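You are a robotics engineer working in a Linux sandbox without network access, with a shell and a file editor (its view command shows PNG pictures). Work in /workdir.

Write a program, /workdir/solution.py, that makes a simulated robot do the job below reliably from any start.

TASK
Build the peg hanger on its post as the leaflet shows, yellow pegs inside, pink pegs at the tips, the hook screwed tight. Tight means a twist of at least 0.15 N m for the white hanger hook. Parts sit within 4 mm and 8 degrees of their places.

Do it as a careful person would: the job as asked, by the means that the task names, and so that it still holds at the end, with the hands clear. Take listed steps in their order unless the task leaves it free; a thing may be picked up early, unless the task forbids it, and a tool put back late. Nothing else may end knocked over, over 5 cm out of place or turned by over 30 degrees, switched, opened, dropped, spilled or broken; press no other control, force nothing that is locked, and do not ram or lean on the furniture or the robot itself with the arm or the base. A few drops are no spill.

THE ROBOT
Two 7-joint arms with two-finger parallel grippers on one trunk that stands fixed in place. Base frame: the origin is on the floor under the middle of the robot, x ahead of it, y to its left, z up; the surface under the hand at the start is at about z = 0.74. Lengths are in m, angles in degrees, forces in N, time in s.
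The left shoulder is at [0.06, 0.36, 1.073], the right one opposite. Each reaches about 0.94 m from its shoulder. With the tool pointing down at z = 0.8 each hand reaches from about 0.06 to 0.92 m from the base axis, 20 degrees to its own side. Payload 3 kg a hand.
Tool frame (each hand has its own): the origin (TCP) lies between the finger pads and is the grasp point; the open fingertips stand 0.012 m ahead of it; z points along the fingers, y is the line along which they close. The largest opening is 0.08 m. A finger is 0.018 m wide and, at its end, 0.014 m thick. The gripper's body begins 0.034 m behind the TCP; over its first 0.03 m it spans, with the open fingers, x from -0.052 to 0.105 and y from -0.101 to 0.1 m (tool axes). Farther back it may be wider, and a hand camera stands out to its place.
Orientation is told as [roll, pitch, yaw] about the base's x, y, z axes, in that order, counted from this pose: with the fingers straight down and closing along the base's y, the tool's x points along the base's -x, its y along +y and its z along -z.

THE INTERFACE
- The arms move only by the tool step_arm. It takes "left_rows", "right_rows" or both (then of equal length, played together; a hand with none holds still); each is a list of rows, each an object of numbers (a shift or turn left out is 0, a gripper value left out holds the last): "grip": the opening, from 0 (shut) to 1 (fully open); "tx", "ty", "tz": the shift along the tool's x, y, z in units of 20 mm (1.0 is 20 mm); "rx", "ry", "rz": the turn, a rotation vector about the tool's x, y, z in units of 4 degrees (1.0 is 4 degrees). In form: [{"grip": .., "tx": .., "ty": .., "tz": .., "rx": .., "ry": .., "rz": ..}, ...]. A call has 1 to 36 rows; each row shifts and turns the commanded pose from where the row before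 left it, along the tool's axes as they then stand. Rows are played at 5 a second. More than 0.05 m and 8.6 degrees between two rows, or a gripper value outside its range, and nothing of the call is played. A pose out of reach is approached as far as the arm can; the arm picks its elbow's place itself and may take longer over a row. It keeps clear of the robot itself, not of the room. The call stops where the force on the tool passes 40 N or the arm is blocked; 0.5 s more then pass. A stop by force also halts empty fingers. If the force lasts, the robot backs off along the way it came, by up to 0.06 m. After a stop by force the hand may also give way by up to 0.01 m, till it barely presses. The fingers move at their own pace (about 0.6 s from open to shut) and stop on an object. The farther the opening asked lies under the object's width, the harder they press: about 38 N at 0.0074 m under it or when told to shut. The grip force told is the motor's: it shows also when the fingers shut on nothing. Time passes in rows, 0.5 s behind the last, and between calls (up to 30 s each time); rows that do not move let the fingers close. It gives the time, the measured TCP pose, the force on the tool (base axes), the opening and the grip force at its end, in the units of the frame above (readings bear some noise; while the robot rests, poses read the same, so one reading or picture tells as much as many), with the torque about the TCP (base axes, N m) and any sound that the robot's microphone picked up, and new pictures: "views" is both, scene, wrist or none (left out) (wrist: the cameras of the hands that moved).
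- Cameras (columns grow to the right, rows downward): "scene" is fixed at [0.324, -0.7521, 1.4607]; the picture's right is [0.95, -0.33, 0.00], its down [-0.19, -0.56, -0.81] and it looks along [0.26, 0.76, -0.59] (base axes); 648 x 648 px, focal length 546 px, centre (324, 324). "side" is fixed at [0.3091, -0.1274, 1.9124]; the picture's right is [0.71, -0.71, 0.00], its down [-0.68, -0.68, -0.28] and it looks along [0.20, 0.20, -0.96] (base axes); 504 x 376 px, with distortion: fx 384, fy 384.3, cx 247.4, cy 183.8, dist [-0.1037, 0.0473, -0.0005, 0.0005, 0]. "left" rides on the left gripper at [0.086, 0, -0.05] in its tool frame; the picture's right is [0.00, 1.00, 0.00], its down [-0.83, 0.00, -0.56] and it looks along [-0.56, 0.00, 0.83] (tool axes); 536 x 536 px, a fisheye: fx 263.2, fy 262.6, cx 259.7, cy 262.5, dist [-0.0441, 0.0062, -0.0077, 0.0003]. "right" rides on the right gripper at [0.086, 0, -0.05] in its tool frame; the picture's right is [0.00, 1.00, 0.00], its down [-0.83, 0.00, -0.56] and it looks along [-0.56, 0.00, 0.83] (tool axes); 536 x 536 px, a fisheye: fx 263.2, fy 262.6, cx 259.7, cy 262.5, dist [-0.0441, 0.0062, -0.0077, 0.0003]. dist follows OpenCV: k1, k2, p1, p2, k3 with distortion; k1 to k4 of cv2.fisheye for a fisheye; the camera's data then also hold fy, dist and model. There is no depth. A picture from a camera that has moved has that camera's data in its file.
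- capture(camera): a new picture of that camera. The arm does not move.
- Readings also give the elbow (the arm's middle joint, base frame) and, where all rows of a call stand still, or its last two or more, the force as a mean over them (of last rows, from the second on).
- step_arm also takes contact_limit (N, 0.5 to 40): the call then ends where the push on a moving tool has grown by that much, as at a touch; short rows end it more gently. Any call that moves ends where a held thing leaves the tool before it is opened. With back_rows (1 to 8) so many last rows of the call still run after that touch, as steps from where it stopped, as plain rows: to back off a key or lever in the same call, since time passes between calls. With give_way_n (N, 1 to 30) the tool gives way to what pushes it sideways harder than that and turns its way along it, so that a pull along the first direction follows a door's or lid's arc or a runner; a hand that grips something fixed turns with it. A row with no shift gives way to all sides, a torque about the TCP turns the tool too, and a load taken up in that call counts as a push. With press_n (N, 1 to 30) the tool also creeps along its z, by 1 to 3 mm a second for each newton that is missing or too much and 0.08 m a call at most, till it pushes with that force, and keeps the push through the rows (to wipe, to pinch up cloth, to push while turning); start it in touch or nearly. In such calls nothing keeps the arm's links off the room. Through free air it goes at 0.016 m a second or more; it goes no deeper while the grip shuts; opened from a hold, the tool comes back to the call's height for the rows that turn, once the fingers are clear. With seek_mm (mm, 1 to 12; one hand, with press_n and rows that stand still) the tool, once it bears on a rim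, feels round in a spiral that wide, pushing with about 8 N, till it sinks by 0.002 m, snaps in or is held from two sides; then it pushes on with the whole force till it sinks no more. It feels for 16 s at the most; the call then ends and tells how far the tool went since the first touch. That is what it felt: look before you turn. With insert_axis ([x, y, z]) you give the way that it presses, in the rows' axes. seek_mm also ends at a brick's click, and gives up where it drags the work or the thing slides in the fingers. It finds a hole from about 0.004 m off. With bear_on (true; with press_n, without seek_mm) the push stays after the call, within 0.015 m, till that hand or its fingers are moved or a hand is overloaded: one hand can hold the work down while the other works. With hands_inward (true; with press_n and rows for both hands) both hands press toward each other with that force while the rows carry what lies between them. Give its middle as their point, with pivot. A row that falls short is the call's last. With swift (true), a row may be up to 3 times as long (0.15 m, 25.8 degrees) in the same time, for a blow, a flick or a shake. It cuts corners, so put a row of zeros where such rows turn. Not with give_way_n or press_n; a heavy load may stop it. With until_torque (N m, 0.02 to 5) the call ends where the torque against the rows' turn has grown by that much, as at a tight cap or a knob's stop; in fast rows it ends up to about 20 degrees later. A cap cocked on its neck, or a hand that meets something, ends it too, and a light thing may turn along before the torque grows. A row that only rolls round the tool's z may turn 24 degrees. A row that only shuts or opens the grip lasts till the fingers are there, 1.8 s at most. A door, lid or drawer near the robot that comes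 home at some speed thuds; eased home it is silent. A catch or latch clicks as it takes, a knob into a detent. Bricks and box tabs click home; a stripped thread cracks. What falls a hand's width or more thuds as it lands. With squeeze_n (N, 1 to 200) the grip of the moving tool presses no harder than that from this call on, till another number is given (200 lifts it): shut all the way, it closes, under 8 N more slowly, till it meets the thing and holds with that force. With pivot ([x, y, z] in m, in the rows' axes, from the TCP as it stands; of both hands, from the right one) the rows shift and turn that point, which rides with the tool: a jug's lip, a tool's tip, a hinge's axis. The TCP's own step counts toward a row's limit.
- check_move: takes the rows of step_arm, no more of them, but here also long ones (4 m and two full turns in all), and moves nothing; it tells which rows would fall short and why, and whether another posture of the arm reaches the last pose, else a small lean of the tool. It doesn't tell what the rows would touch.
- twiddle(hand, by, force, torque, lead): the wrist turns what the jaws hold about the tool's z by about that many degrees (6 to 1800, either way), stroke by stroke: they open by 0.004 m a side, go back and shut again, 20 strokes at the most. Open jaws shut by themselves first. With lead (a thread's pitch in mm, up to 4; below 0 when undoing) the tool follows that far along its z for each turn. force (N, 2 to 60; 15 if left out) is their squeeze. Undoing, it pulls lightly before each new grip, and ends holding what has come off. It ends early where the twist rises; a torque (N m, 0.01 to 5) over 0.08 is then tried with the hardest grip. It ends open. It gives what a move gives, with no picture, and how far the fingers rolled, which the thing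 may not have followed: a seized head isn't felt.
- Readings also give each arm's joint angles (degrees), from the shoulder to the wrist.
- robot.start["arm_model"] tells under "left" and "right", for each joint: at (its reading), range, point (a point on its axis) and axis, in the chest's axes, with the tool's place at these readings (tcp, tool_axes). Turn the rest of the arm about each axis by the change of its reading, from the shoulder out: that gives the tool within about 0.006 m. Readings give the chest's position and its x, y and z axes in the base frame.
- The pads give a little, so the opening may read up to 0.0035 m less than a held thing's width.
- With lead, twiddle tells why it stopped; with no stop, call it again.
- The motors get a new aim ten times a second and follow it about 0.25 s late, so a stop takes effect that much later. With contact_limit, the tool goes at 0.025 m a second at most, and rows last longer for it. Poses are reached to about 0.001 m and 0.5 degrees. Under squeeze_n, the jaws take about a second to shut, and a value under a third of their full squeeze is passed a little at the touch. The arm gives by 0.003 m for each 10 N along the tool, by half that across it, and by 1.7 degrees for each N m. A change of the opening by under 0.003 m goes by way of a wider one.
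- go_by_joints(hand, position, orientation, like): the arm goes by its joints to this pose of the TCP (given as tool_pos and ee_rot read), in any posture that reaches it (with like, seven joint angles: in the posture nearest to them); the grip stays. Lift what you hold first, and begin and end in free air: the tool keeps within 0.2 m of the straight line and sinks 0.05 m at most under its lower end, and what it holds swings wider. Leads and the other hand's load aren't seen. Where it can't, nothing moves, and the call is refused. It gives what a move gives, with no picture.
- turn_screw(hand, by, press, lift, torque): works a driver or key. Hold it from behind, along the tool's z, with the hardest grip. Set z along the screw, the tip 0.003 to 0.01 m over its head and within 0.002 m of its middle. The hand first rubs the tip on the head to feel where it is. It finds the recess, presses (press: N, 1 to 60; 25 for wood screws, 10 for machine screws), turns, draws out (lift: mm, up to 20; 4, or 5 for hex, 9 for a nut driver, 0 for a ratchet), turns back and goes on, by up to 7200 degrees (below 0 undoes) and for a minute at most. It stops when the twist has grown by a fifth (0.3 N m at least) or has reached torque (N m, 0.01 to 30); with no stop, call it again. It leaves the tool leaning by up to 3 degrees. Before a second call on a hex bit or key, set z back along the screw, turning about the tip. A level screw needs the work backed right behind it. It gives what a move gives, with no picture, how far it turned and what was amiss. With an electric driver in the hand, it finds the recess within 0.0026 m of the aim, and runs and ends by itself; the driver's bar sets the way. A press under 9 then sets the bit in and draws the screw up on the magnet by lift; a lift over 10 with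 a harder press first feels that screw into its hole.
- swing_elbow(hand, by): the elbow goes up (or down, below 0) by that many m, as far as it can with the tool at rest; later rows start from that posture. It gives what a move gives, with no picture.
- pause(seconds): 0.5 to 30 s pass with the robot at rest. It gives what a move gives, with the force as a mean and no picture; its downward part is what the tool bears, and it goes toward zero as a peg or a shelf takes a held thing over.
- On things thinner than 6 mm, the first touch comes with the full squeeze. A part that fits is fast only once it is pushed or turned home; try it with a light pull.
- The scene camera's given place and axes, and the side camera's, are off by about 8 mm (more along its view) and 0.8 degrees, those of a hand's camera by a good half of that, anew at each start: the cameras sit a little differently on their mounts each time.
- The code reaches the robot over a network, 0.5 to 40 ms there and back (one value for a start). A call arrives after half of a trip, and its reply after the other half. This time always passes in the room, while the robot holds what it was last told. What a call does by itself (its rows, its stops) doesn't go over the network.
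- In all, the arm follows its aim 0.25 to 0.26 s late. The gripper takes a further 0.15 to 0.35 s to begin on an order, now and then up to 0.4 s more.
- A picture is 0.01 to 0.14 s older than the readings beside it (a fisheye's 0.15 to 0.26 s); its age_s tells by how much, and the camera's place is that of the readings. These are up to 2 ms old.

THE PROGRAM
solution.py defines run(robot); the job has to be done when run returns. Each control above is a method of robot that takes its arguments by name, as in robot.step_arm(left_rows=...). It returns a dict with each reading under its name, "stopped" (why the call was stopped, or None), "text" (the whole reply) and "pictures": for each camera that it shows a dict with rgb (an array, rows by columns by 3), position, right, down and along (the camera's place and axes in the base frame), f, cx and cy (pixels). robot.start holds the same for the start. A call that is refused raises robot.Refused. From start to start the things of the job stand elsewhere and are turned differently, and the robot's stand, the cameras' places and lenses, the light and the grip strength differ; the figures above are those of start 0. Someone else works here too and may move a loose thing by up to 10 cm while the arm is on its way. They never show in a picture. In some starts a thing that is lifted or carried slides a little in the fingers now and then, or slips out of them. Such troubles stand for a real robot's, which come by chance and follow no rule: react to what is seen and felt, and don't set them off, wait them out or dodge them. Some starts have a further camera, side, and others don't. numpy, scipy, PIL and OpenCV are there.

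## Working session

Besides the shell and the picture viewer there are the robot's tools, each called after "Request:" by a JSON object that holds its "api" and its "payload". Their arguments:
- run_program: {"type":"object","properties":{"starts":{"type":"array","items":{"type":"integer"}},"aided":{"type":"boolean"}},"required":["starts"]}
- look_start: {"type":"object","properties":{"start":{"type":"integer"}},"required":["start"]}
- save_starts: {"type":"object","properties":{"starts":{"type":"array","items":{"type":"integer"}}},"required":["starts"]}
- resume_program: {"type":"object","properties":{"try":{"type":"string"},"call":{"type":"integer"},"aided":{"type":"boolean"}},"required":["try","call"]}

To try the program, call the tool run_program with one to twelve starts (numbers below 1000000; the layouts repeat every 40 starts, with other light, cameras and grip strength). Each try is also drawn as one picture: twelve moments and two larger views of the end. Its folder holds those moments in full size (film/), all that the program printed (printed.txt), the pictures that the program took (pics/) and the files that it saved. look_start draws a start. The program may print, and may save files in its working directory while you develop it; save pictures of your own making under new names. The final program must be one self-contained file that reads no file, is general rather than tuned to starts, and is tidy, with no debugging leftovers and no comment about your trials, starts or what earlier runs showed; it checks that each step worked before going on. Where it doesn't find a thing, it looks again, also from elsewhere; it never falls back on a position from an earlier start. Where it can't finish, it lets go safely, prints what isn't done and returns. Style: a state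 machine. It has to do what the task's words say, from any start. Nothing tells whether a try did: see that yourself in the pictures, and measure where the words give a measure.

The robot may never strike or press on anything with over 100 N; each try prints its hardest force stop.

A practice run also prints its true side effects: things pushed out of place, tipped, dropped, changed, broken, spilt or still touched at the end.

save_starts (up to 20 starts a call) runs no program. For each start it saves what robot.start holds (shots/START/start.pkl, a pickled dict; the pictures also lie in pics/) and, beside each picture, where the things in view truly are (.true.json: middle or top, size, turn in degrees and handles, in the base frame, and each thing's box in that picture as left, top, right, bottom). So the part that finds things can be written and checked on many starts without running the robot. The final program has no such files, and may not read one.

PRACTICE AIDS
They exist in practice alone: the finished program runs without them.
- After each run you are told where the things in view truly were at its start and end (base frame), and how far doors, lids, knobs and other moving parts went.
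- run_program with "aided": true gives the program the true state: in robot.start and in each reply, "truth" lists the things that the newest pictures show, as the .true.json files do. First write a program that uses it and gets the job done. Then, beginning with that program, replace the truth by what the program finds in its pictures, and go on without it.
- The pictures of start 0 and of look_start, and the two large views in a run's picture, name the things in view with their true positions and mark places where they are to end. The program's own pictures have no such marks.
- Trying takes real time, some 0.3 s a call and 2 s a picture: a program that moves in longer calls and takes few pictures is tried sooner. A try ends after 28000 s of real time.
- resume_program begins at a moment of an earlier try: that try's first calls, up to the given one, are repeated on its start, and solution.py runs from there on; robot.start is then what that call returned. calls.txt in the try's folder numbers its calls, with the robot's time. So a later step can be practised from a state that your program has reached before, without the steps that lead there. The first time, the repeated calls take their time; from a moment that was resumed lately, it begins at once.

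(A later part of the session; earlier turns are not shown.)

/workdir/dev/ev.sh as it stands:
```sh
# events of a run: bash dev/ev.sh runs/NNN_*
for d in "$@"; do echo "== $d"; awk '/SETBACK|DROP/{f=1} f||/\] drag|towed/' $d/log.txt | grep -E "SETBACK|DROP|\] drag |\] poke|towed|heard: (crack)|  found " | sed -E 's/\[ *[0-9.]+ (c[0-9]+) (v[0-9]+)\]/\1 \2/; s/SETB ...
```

```bash
cd /workdir; W=115 bash dev/ev.sh runs/032_start123 runs/032_start130; W=115 bash dev/ev.sh runs/032_start122 | tail -8; grep -E "STATE|\] move|hanger" runs/032_start122/log.txt | tail -12 | sed -E 's/ +/ /g' | cut -c1-150
```

```text
== runs/032_start123
c56 v15 ! approach the arm is not where it was
c65 v18 found arm [709 201 740. ] [153 0. 0. ] 0.64
c75 v19 DROP hub [691 -14. 839] [24 -0. 0. ] row 7 of 10 r 71
c77 v19 ! carry the hub slipped out
c115 v31 ! choose no hub is in sight
c170 v49 ! choose no hub is in sight
== runs/032_start130
c88 v18 DROP arm [690 68. 871] [30 0. 0. ] row 5 of 6 r 61
c90 v18 ! carry the arm slipped out
c100 v21 found arm [692 68 865] [ 29 8 -179] 0.4
c157 v28 DROP arm [506 225 876] [-1 0. 0] row 7 of 21 r 217
c159 v28 ! carry the arm slipped out
c169 v31 found arm [505 226 740. ] [-0 0. 0. ] 0.78
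c221 v37 ! release the arm is not in its seat
c257 v49 drag left [972 375 740. ] [-166 0. 0. ] tool [883. 354 767] [145 26 180. ] [0.021 0.034]
c276 v53 found arm [992 405 740. ] [-168 0. 0. ] 0.8
c294 v59 found arm [650 196 843] [-86 0 171] 0.4
c310 v60 ! grasp the arm does not come free
c322 v62 ! carry the arm slipped out
c341 v68 found arm [673 88 835] [99. 2 1] 0.4
c345 v69 ! approach the arm is not where it was
c398 v79 ! release the arm is not in its seat
c721 v96 found yellow peg [ 613 -104 798. ] [34 0. 0. ] 0.68
c721 v96 drag left [ 613 -104 798. ] [34 0. 0. ] tool [ 612 -105. 822] [-154 -1 -180. ] [ 0.023 -0.033]
c741 v100 found yellow peg [ 640 -143 747. ] [34 0. 87] 0.72
c939 v120 DROP pink peg [685 -73 923] [63 -0 0. ] row 5 of 13 r 126
c941 v120 ! carry the pink peg slipped out
c960 v126 found pink peg [715 56 750] [-175. -11 85] 0.46
c972 v127 drag left [715 56 750] [-175. -11 85] tool [712 60 777] [-121 -53 -180. ] [-0.005 0.07 ]
c991 v131 found pink peg [726 50 747. ] [-170 0. 87] 0.59
[2173.2 c1142 v147] STATE release 08:40:31
[2175.8 c1144 v147] STATE find_hanger 08:40:35
[2177.9 c1147 v148] refit arm [690.1 31.3 836.2] [-31.3 -0.1 0.5] moved [0.1 0.1] match 0.86
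[2177.9 c1147 v148] refit arm [659.3 14. 835.4] [-91. 0.8 0.4] moved [0.1 0.1] match 0.85
[2177.9 c1147 v148] refit arm [661.6 86.4 835.9] [88.6 -0.1 -0.3] moved [0.1 0.1] match 0.85
[2177.9 c1147 v148] refit arm [628.8 33.3 835.5] [-1.51e+02 7.00e-01 1.00e-01] moved [0.1 0.1] match 0.84
[2177.9 c1147 v148] refit arm [692.3 67.2 836.7] [28.9 0.4 0. ] moved [0.1 0.3] match 0.77
[2177.9 c1147 v148] refit arm [629.5 69.5 835.8] [149. 0.8 -0.4] moved [0.2 0.1] match 0.77
[2177.9 c1147 v148] hanger [0.2 0.1 0.6] [-1.7 -0.1 -0.1] 0.84
[2177.9 c1147 v148] STATE search 08:40:39
[2177.9 c1147 v148] STATE choose 08:40:39
[2177.9 c1147 v148] STATE give_up 08:41:21
```

```bash
cd /workdir; ls; wc -l src/*; ls runs | tail -20; cat dev/ev.sh
```

```text
dev
pics
runs
shots
solution.py
src
src_bak_0610
start0
   116 src/10_basics.py
   287 src/20_shapes.py
   416 src/30_vision.py
   326 src/40_hand.py
   306 src/50_plan.py
   472 src/55_model.py
   521 src/60_job.py
  2444 total
027_start49
028_start49
029_start80
029_start81
029_start86
029_start89
029_start92
029_start95
029_start96
029_start97
030_start86
031_start89
032_start121
032_start122
032_start123
032_start124
032_start127
032_start128
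032_start130
032_start133
# events of a run: bash dev/ev.sh runs/NNN_*
for d in "$@"; do echo "== $d"; awk '/SETBACK|DROP/{f=1} f||/\] drag|towed/' $d/log.txt | grep -E "SETBACK|DROP|\] drag |\] poke|towed|heard: (crack)|  found " | sed -E 's/\[ *[0-9.]+ (c[0-9]+) (v[0-9]+)\]/\1 \2/; s/SETBACK/!/; s/ +/ /g; s/([0-9])\.[0-9]+e\+02/\1xx/g; s/\.[0-9] /  /g; s/\.[0-9]?\]/]/g; s/ +/ /g' | cut -c1-${W:-100}; done
```

```bash
cd /workdir; cat src/60_job.py
```

```text
# ---------------------------------------------------------------- the job

PARKS = {"left": shift(0.30, 0.36, 1.15) @ DOWN, "right": shift(0.30, -0.40, 1.15) @ DOWN}
LOOKOUTS = ((0.5, 0.28, 1.12), (0.66, 0.28, 1.1), (0.5, -0.2, 1.12), (0.66, -0.2, 1.1))
CORNERS = ((0.5, 0.35), (0.8, 0.35), (0.5, 0.05), (0.8, 0.05), (0.5, -0.25), (0.8, -0.25))
HEADINGS = (0, 80, -80)
HOVER = 0.045
TIGHT = 0.35
RING_OPENING = 0.07
IN_HAND = (0.5, 0.4, 2.5, 0.7, 1.4, 1.5)
SLID = (2, 0.4, 6, 0.7, 8, 2)
IN_RACK = (0.6, 0.6, 0.3, 0, 0, 1.4)
LEANING = (3, 3, 2, 4, 4, 4)
OFFSETS = (0, 0, 1, -1, 2, -2, 3, -3, 0.5, -0.5, 1.5, -1.5)
PATIENCE = 12


class Job:
    """Each state is a method that returns the next state; a setback leads to recover."""

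    def __init__(self, robot):
        self.rig, self.bench = Rig(robot), Bench()
        self.hands = [Hand(self.rig, side) for side in PARKS]
        self.hand, self.planner = self.hands[0], Planner(self.bench, self.hands)
        self.views, self.places, self.uncalibrated = [], [], self.hands[::-1]
        self.move, self.rehanging, self.tight, self.towed, self.tries = None, None, False, False, 0
        self.setbacks, self.progress = 0, 0

    def run(self, state):
        while state is not None:
            checkpoint(self, state)  #DEV
            try:
                state = state()
            except Setback as setback:
                print(f"Setback: {setback}.")
                log("SETBACK", state.__name__, setback)  #DEV
                self.setbacks += 1
                state = self.recover if self.setbacks <= PATIENCE else self.give_up

    # ------------------------------------------------------------ getting about

    def use(self, hand):
        """Makes a hand the working one and parks the other, if that is empty."""
        for other in self.planner.hands:
            if other is not hand and other.active:
                self.hand = other
                self.travel(PARKS[other.side])
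            other.active = other is hand
        self.hand = hand

    def travel(self, goal, opening=None):
        self.hand.travel(self.bench.space(self.hand.load), goal, opening)

    def look_at(self, place, height, heading=0, tilt=0):
        """A view from as nearly over a place as the hand can get."""
        hand, space = self.hand, self.bench.space()
        ray = unit(np.subtract(place[:2], hand.shoulder[:2]))
        attitude = turn(z=np.degrees(np.arctan2(ray[1], ray[0])) + hand.sign * heading) @ DOWN @ turn(y=tilt)
        for back in np.arange(0.04, 0.4, 0.01):
            tool = shift(*place[:2] - back * ray, height + max(0.0, back - 0.2)) @ attitude
            if hand.strain(tool) < np.inf and space.travel_gap(hand, tool, hand.width) > 0.015:
                self.travel(tool)
                return hand.look()
        raise Setback("there is no room to look from")

    def lose(self, part):
        """Strikes a part off, to be looked for around its last place."""
        self.bench.forget(part)
        self.places = [part.middle[:2]] + sorted(CORNERS, key=lambda corner: norm(corner - part.middle[:2]))[:3]

    # ------------------------------------------------------------ finding things

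    def survey(self):
        """Finds the walls, the leaflets and the post."""
        self.views = []
        for x, y, z in LOOKOUTS:
            self.use(self.hands[y < 0])
            self.travel(shift(x, y, z + 0.01 * self.setbacks) @ DOWN, FULL_OPENING)
            self.views.append(self.hand.look())
        self.bench.measure_room(self.views[:2], self.views[2:])
        found = [item for view in self.views for item in search(view, POST, (0.4, -0.3), (0.95, 0.45))]
        if not found:
            raise Setback("the post is not in sight")
        self.bench.set_post(max(found, key=first)[1])
        return self.calibrate

    def calibrate(self):
        """Learns how a hand's camera sits, from views of the post."""
        post = self.bench.post
        self.use(self.uncalibrated[0])
        views = [self.look_at(spot(post.pose), *stance)
                 for stance in ((0.96, 80), (0.92, 0, 15), (0.97, 0, -15), (0.93, -80), (0.94, -170))]
        pose, match = calibrate(self.hand, post.pose, views + [view for view in self.views if view.hand is self.hand])
        if match < SURE - 0.1:
            self.bench.post = None
            raise Setback("the views of the post do not agree")
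        post.pose = max((pose, pose @ turn(z=90)), key=lambda pose: fit(SPIGOT, pose, views, [0.3] * 6, FINE)[1])
        del self.uncalibrated[0]
        if self.uncalibrated:
            return self.calibrate
        self.bench.take_stock(self.views)
        self.places = list(CORNERS)
        return self.search

    def search(self):
        """Looks for missing parts around one place after another."""
        if not (self.bench.missing() and self.places):
            return self.choose
        place = np.array(self.places.pop(0))
        if place[1] * self.hand.sign < -0.2 and not self.bench.aloft:
            self.use(self.hands[int(place[1] < 0)])
        views = [self.look_at(place, 1.0, heading) for heading in HEADINGS]
        self.bench.take_stock(views, place)
        return self.search

    # ------------------------------------------------------------ moving a part

    def choose(self):
        shape, self.move = self.bench.next_shape(), None
        if self.bench.built(HOOK) and not self.tight:
            return self.reach_hook
        if shape is None:
            return self.inspect
        if self.bench.aloft:
            self.move = self.planner.clearing(shape) if self.setbacks <= PATIENCE else None
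            if self.move is None:
                return self.rehang
        elif not self.bench.loose(shape):
            self.places = [np.add(corner, 0.01 * self.setbacks - 0.03) for corner in CORNERS]
            self.setbacks += PATIENCE // 2
            raise Setback(f"no {shape.name} is in sight")
        elif shape in PEGS.values() and self.bench.rack is not None and not self.towed:
            self.move = self.planner.tow()
        self.move = self.move or self.planner.next_move(shape)
        if self.move is None or self.setbacks > PATIENCE:
            print(f"There is no way to bring the next {shape.name}.")
            return self.give_up
        if isinstance(self.move, Drag):
            return self.drag
        log("move", self.move.hand.side, self.move.part.shape.name, say(self.move.part.pose), "->", say(self.move.goal), "cost", round(self.move.cost, 1), "grasp", say(self.move.grasp.tool))  #DEV
        return self.approach

    def approach(self):
        """Hovers over the part and sees whether it lies where it was seen."""
        hand, part, grasp = self.move[1:4]
        self.use(hand)
        expected = part.pose
        self.travel(backed(expected @ grasp.tool, expected, HOVER), grasp.width + SPARE_OPENING)
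        view, racked = hand.look(), part.seat in self.bench.holes
        rack_gone = racked and not self.bench.refit_rack(view)
        if part.shape is ARM:
            self.bench.tell_side_up(part, view)
        if not any(self.bench.refit(part, [view], spreads) for spreads in ([IN_RACK] if racked else [LYING, LEANING])):
            if rack_gone and not self.bench.find_rack(self.look_at(self.bench.rack.middle, 1.05)):
                raise Setback("the rack is not where it was")
            if apart(expected, part.pose)[0] > 5 * MM:
                return self.choose
            self.bench.ghosts.append(part)
            self.lose(part)
            raise Setback(f"the {part.shape.name} is not where it was")
        distance, angle = apart(expected, part.pose)
        if distance > 5 * MM or angle > 5:
            return self.choose
        if part in self.bench.hanger():
            return self.hoist
        return self.grasp if self.move.tow is None else self.tow

    def grasp(self):
        hand, part, grasp = self.move[1:4]
        self.take(part, grasp)
        depth = 0.0 if part.seat is None else part.seat.depth
        if hand.feel(raised(hand.aim, depth + 0.012), 5 * MM, 6):
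            hand.slide(part.pose @ grasp.tool, (0, 0, 0), [1], 4)
            self.let_go(grasp.width + SPARE_OPENING)
            raise Setback(f"the {part.shape.name} does not come free")
        self.bench.put(part, None)
        return self.carry

    def take(self, part, grasp):
        hand, tool = self.hand, part.pose @ grasp.tool
        hand.go(hand.corrected(backed(tool, part.pose, 0.8 * HOVER), (0, 0, 0)))
        if hand.feel(hand.corrected(backed(tool, part.pose, 2 * MM), (0, 0, 0)), 5 * MM, 4):
            raise Setback(f"the fingers touched something beside the {part.shape.name}")
        hand.settle(tool, tolerance=0.5 * MM)
        hand.grip(0.0)
        log("  grip", hand.width, (hand.force - hand.tare).round(1))  #DEV
        if not -3.5 * MM < hand.width - grasp.width < 2 * MM:
            hand.grip(grasp.width + SPARE_OPENING)
            raise Setback(f"the fingers missed the {part.shape.name}")
        hand.load, hand.hold = part, inverse(grasp.tool)

    def carry(self):
        hand, seat, goal = self.hand, self.move.seat, self.move.goal
        self.travel(raised(goal @ inverse(hand.hold), seat.depth + 0.018))
        self.tries = 0
        return self.insert

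    def sight(self):
        """Looks at the load and its seat; returns the tool's pose with the load seated."""
        hand, part, _, seat, goal = self.move[1:6]
        view = hand.look()
        pose, match = fit(part.shape, part.pose, [view], IN_HAND, COARSE, (), plumbed(hand.pose), 4)
        if match < SURE + 0.1:
            slid = fit(part.shape, part.pose, [view], SLID, COARSE, (), plumbed(hand.pose), 5)
            pose, match = slid if slid[1] > max(match + 0.07, SURE + 0.08) else (pose, match)
        log("  hold", np.round(np.r_[spot(inverse(hand.pose) @ pose @ inverse(hand.hold)) / MM, rotation_of(inverse(hand.pose) @ pose @ inverse(hand.hold))], 1), round(match, 2))  #DEV
        if match > SURE - 0.1 and (not self.tries or apart(pose, part.pose)[0] > 1.5 * MM):
            part.pose, hand.hold = pose, inverse(hand.pose) @ pose
        elif match <= SURE - 0.1 and self.tries > 2:
            raise Setback(f"the {part.shape.name} sits badly in the fingers")
        if seat in self.bench.holes:
            self.bench.refit_rack(view)
        elif seat.parent in self.bench.built(ARM) and not self.bench.refit(seat.parent, [view], ON_HANGER):
            self.bench.follow_hanger(view)
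        return min(seat.poses(part.shape), key=lambda pose: apart(pose, goal)[1]) @ inverse(hand.hold)

    def insert(self):
        """Lowers the load into its seat. After a miss it rises and aims anew, later a little to either side."""
        hand, part, grasp, seat = self.move[1:5]
        target, entry = self.sight(), seat.depth / MM
        target = shift(*unit(np.cross(target[:3, 1], [0, 0, 1])) * OFFSETS[self.tries] * MM) @ target
        foot, enough = carried(hand.hold, part.shape.foot), 5 if seat.parent is None else 2

        def height():
            return (carried(hand.pose, foot) - carried(target, foot))[2] / MM

        if not hand.slide(target, foot, [entry + 8], 4):
            hand.settle(raised(target, (entry + 2.5) * MM), foot)
            if part.shape in PEGS.values() and seat.parent is not None:
                enough = entry - 12
                if not hand.slide(target, foot, [entry - 5], 3) and hand.push()[2] < 0.7:
                    last = 1.5 + grasp.drop / MM
                    if hand.slide(target, foot, [*np.arange(entry - 15, last + 8, -10), last], 3):
                        hand.ease_off(enough - height())
            else:
                hand.slide(target, foot, [entry - 5, 3, -1] if entry > 8 else [-1], 3)
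                log("  lowered to", round(height(), 1))  #DEV
                if height() > enough and seat.parent is not None:
                    hand.seek()
        log("  inserted to", round(height(), 1))  #DEV
        if height() < enough:
            return self.release
        hand.go(raised(hand.aim, (entry + 18 - height()) * MM), stride=4 * MM)
        self.tries += 1
        if self.tries == len(OFFSETS):
            raise Setback(f"the {part.shape.name} does not go in")
        return self.insert

    def let_go(self, opening):
        hand = self.hand
        pose = hand.unload().pose
        hand.grip(opening)
        hand.go(backed(hand.aim, pose, HOVER), stride=0.015)

    def release(self):
        """Lets go and sees whether the part has stayed in its seat."""
        hand, part, grasp, seat = self.move[1:5]
        self.let_go(grasp.width + SPARE_OPENING)
        if part is self.bench.aloft:
            return self.find_hanger
        part.pose = raised(part.pose, (spot(seat.pose) - spot(part.pose))[2])
        if seat.parent is None:
            if tipped(part):
                self.lose(part)
            return self.search
        view = self.look_at(spot(seat.pose), 0.97) if lean_of(hand.pose @ DOWN) > 25 else hand.look()
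        if part.shape is ARM:
            self.bench.refit(seat.parent, [view], (0.3, 0.3, 0.3, 0.2, 0.2, 1.5))
        if seat.parent in self.bench.built(ARM):
            self.bench.follow_hanger(view)
        seen = self.bench.refit(part, [view], SEATED, 0.4)
        log("  seated", say(inverse(seat.pose) @ part.pose))  #DEV
        if not (seen and seat.holds(part)):
            self.lose(part)
            raise Setback(f"the {part.shape.name} is not in its seat")
        self.bench.put(part, seat)
        if len(self.bench.hanger()) > self.progress:
            self.progress, self.setbacks = len(self.bench.hanger()), 0
        return self.search

    # ------------------------------------------------------------ making room

    def drag(self):
        """Pulls a part that cannot be gripped along the table, then looks where it has got to."""
        (hand, part, tool, step), self.move = self.move, None
        self.setbacks += 0.5
        log("drag", hand.side, say(part.pose), "tool", say(tool), step.round(3))  #DEV
        self.use(hand)
        self.planner.shunned.append(tool)
        self.travel(backed(tool, EYE, HOVER), 0.0)
        expected = part.middle
        if not self.bench.refit(part, [hand.look()], LYING, 0.4):
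            self.lose(part)
            raise Setback(f"the {part.shape.name} is not where it was")
        tool = shift(*(part.middle - expected)[:2]) @ tool
        if hand.feel(hand.corrected(backed(tool, EYE, 3 * MM), (0, 0, 0)), 5 * MM, 4):
            raise Setback(f"the fingers touched something beside the {part.shape.name}")
        hand.feel(raised(hand.aim, -8 * MM), MM, 3)
        hand.rub(step)
        log("  dragged", say(hand.pose), hand.force - hand.tare)  #DEV
        hand.go(backed(raised(hand.aim, 4 * MM), EYE, HOVER), stride=0.015)
        part.pose = shift(*step) @ part.pose
        self.lose(part)
        return self.search

    def hoist(self):
        """Lifts the hanger off the post and holds it aside, so that the other hand gets under it."""
        hand, handle, grasp = self.move[1:4]
        self.setbacks += 2
        self.take(handle, grasp)
        hanger = self.bench.aloft = self.bench.hanger_as_one()
        hand.load, hand.hold = hanger, hand.hold @ inverse(handle.pose) @ hanger.pose
        seat = Seat(self.bench.post, inverse(self.bench.post.pose) @ hanger.pose, SPIGOT_HEIGHT)
        self.rehanging = Move(0.0, hand, hanger, grasp._replace(tool=inverse(hand.hold)), seat, hanger.pose)
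        if hand.feel(raised(hand.aim, LIFT), 5 * MM, 12):
            raise Setback("the hanger does not come off the post")
        ray, aside = spot(hand.aim) - hand.shoulder, spot(PARKS[hand.side]) + [0.12, 0, 0]
        aside[1] = min(aside[1], self.bench.walls[1] - 0.2)
        self.travel(shift(*aside) @ turn(z=-np.degrees(np.arctan2(ray[1], ray[0]))) @ shift(*-spot(hand.aim)) @ hand.aim)
        hanger.pose = hand.pose @ hand.hold
        self.use(self.planner.hands[0])
        return self.choose

    def rehang(self):
        with contextlib.suppress(Setback):
            self.use(self.rehanging.hand)
        self.hand, self.move = self.rehanging.hand, self.rehanging
        return self.carry

    def find_hanger(self):
        """Sees whether the hanger, once out of the fingers, sits on the post."""
        hub, seat, self.bench.aloft = self.bench.built(HUB)[0], self.bench.seats[HUB][0], None
        view = self.look_at(spot(seat.pose), 1.03)
        self.bench.follow_hanger(view)
        hanger = self.bench.hanger_as_one()
        pose, match = fit(hanger.shape, hanger.pose, [view], SEATED)
        log("  hanger", say(inverse(seat.pose) @ pose), round(match, 2))  #DEV
        if match < SURE - 0.1 or not seat.holds(Part(HUB, pose)):
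            self.bench.forget(hub)
            print("The hanger has come off its post.")
            return self.give_up
        return self.search

    def tow(self):
        """Pulls the rack away from the post, with one of its pegs for a handle."""
        hand, part, grasp = self.move[1:4]
        step, before = self.move.tow, spot(part.pose)
        self.take(part, grasp)
        self.towed = True
        hand.feel(shift(*step[:2]) @ hand.aim, 2.5 * MM, 15)
        log("  towed", say(hand.pose), hand.force - hand.tare)  #DEV
        hand.go(shift(*-MM * unit(step[:2])) @ hand.pose)
        step = spot(hand.pose @ hand.hold) - before
        self.let_go(grasp.width + SPARE_OPENING)
        self.bench.move(self.bench.rack, shift(*step[:2]) @ self.bench.rack.pose)
        part.pose = part.seat.pose
        self.bench.find_rack(self.look_at(self.bench.rack.middle, 1.0))
        return self.choose

    # ------------------------------------------------------------ screwing the hook

    def ring_grasp(self, hand):
        """The upright grasp of the hook that leaves the most room to turn it clockwise."""
        pose = self.bench.built(HOOK)[0].pose
        upright = shift(*spot(pose)) @ turn(z=yaw_of(pose))
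        tools = [upright @ grasp.tool for grasp in grasps_of(HOOK) if grasp.cost == 0]
        return min(tools, key=lambda tool: abs(hand.wrist(tool)[1] - ROLL_LIMIT + 100))

    def reach_hook(self):
        self.use(min(self.hands, key=lambda hand: hand.strain(raised(self.ring_grasp(hand), HOVER))))
        self.travel(raised(self.ring_grasp(self.hand), HOVER), RING_OPENING)
        self.hand.rest()
        self.hand.tare = self.hand.force
        if self.hand.feel(raised(self.hand.aim, -HOVER), 5 * MM, 4):
            raise Setback("the fingers touched something beside the hook")
        self.tries = 0
        return self.grip_hook

    def grip_hook(self):
        hand, hook = self.hand, self.bench.built(HOOK)[0]
        if not self.bench.refit(hook, [hand.look()], (1, 1, 1.5, 1, 1, 3), 0.4):
            if not self.tight:
                self.lose(hook)
            raise Setback("the hook is not seen where it was")
        hand.settle(self.ring_grasp(hand), tolerance=0.4 * MM)
        hand.grip(0.0)
        if not 6 * MM < hand.width < 11 * MM:
            hand.grip(RING_OPENING)
            raise Setback("the fingers missed the hook")
        hand.load, hand.hold = hook, inverse(hand.pose) @ hook.pose
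        return self.centre if self.tight else self.stroke

    def stroke(self):
        """Turns the hook as far as the wrist goes, or until it is tight."""
        hand, left = self.hand, self.bench.thread_left()
        angle = min(180, hand.wrist(hand.pose)[1] + ROLL_LIMIT - 15)
        self.tries += 1
        log("  stroke", round(left, 1), round(angle))  #DEV
        if self.tries > 14:
            raise Setback("the hook does not screw down")
        if hand.roll(angle, 15 if left > 2.5 else 5, press_n=3, until_torque=0.2):
            if left > 4:
                hand.roll(-min(90, ROLL_LIMIT - hand.wrist(hand.pose)[1]), 10, press_n=2)
                raise Setback("the hook binds on its thread")
            for _ in range(8):
                hand.roll(1.5, 1.5)
                log("    torque", hand.reading("ft_torque"))  #DEV
                if hand.reading("ft_torque")[2] > TIGHT:
                    self.tight = True
                    hand.roll(-5, 2.5)
                    return self.centre
        hand.unload()
        hand.aim = hand.pose
        hand.grip(RING_OPENING)
        hand.roll(hand.wrist(hand.aim)[1] - hand.wrist(self.ring_grasp(hand))[1], 23)
        return self.grip_hook

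    def centre(self):
        """Turns the hanger by its hook to the middle of its play."""
        hand = self.hand
        for _ in range(4):
            view = hand.look()
            hook = hand.load.pose
            twist = self.bench.follow_hanger(view)
            hand.load.pose = hook
            if abs(twist) < 0.3:
                break
            hand.roll(twist, 2)
        self.let_go(RING_OPENING)
        return self.choose

    # ------------------------------------------------------------ ending

    def inspect(self):
        """Looks the hanger over: every peg in its slot, and the arms over their places."""
        views = [self.look_at(spot(self.bench.post.pose), 1.03, heading) for heading in (60, -100)]
        twist = np.mean([self.bench.follow_hanger(view) for view in views])
        for peg in [part for shape in PEGS.values() for part in self.bench.built(shape)]:
            if not (self.bench.shows_peg(peg.seat, views) is peg.shape
                    or self.bench.refit(peg, views, SEATED, SURE + 0.1) and peg.seat.holds(peg)):
                self.lose(peg)
                raise Setback(f"a {peg.shape.name} has left its slot")
        if abs(twist) > 0.6 and self.setbacks < PATIENCE:
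            self.setbacks += PATIENCE // 3
            return self.reach_hook
        self.park()
        print("The hanger is built.")
        return None

    def park(self):
        for hand in self.hands:
            self.hand = hand
            with contextlib.suppress(Setback):
                if hand.active:
                    self.travel(PARKS[hand.side])

    def recover(self):
        """Gets the hand free and empty, and takes the job up again."""
        hand, move, self.move = self.hand, self.move, None
        hand.aim = hand.pose
        if hand.load is not None and hand.load is self.bench.aloft:
            if not hand.has_dropped:
                return self.rehang
            self.let_go(RING_OPENING)
            return self.find_hanger
        if hand.has_dropped:
            self.lose(hand.unload())
            hand.grip(0.03)
        elif move is not None and move.part in self.bench.parts:
            self.planner.shunned.append((move.goal if hand.load else move.part.pose) @ move.grasp.tool)
        if hand.load is not None and hand.load.seat is not None:
            self.let_go(RING_OPENING)
        self.rise()
        if hand.load is not None:
            self.move = self.planner.way_out(hand, self.bench.spare_holes(hand.load.shape))
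            return self.carry if self.move else self.give_up
        if self.bench.post is None:
            return self.survey
        return self.calibrate if self.uncalibrated else self.search

    def rise(self):
        """Backs straight up out of a tight spot."""
        hand = self.hand
        space = self.bench.space(hand.load)
        for _ in range(4):
            above = raised(hand.aim, 0.015)
            if space.travel_gap(hand, hand.aim, hand.width) > 0.012 or hand.feel(above, 5 * MM, 6):
                break

    def give_up(self):
        """Sets down what is held, takes the hands away and tells what is not done."""
        hand = self.hand
        hand.aim = hand.pose
        unseated = hand.load is not None and hand.load.seat is None
        with contextlib.suppress(Setback):
            self.rise()
            move = unseated and self.planner.way_out(hand, [])
            if move:
                self.travel(raised(move.goal @ move.grasp.tool, 0.02))
        with contextlib.suppress(Setback):
            if unseated:
                hand.feel(raised(hand.aim, TABLE - hand.load.shape.bottom(hand.pose @ hand.hold)), 5 * MM, 3)
        with contextlib.suppress(Setback):
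            if hand.load is not None:
                self.let_go(min(hand.width + SPARE_OPENING, FULL_OPENING))
        if self.bench.aloft and self.rehanging.hand.load:
            return self.rehang
        if self.bench.aloft:
            self.bench.forget(self.bench.built(HUB)[0])
        self.park()
        undone = [f"{count - len(self.bench.built(shape))} x {shape.name} not placed"
                  for shape, count in STEPS.items() if len(self.bench.built(shape)) < count]
        print("Not done:", ", ".join(undone + ["hook not screwed tight"] * (not self.tight)) or "the last check")
        return None


def run(robot):
    job = Job(robot)
    job.run(job.survey)
```

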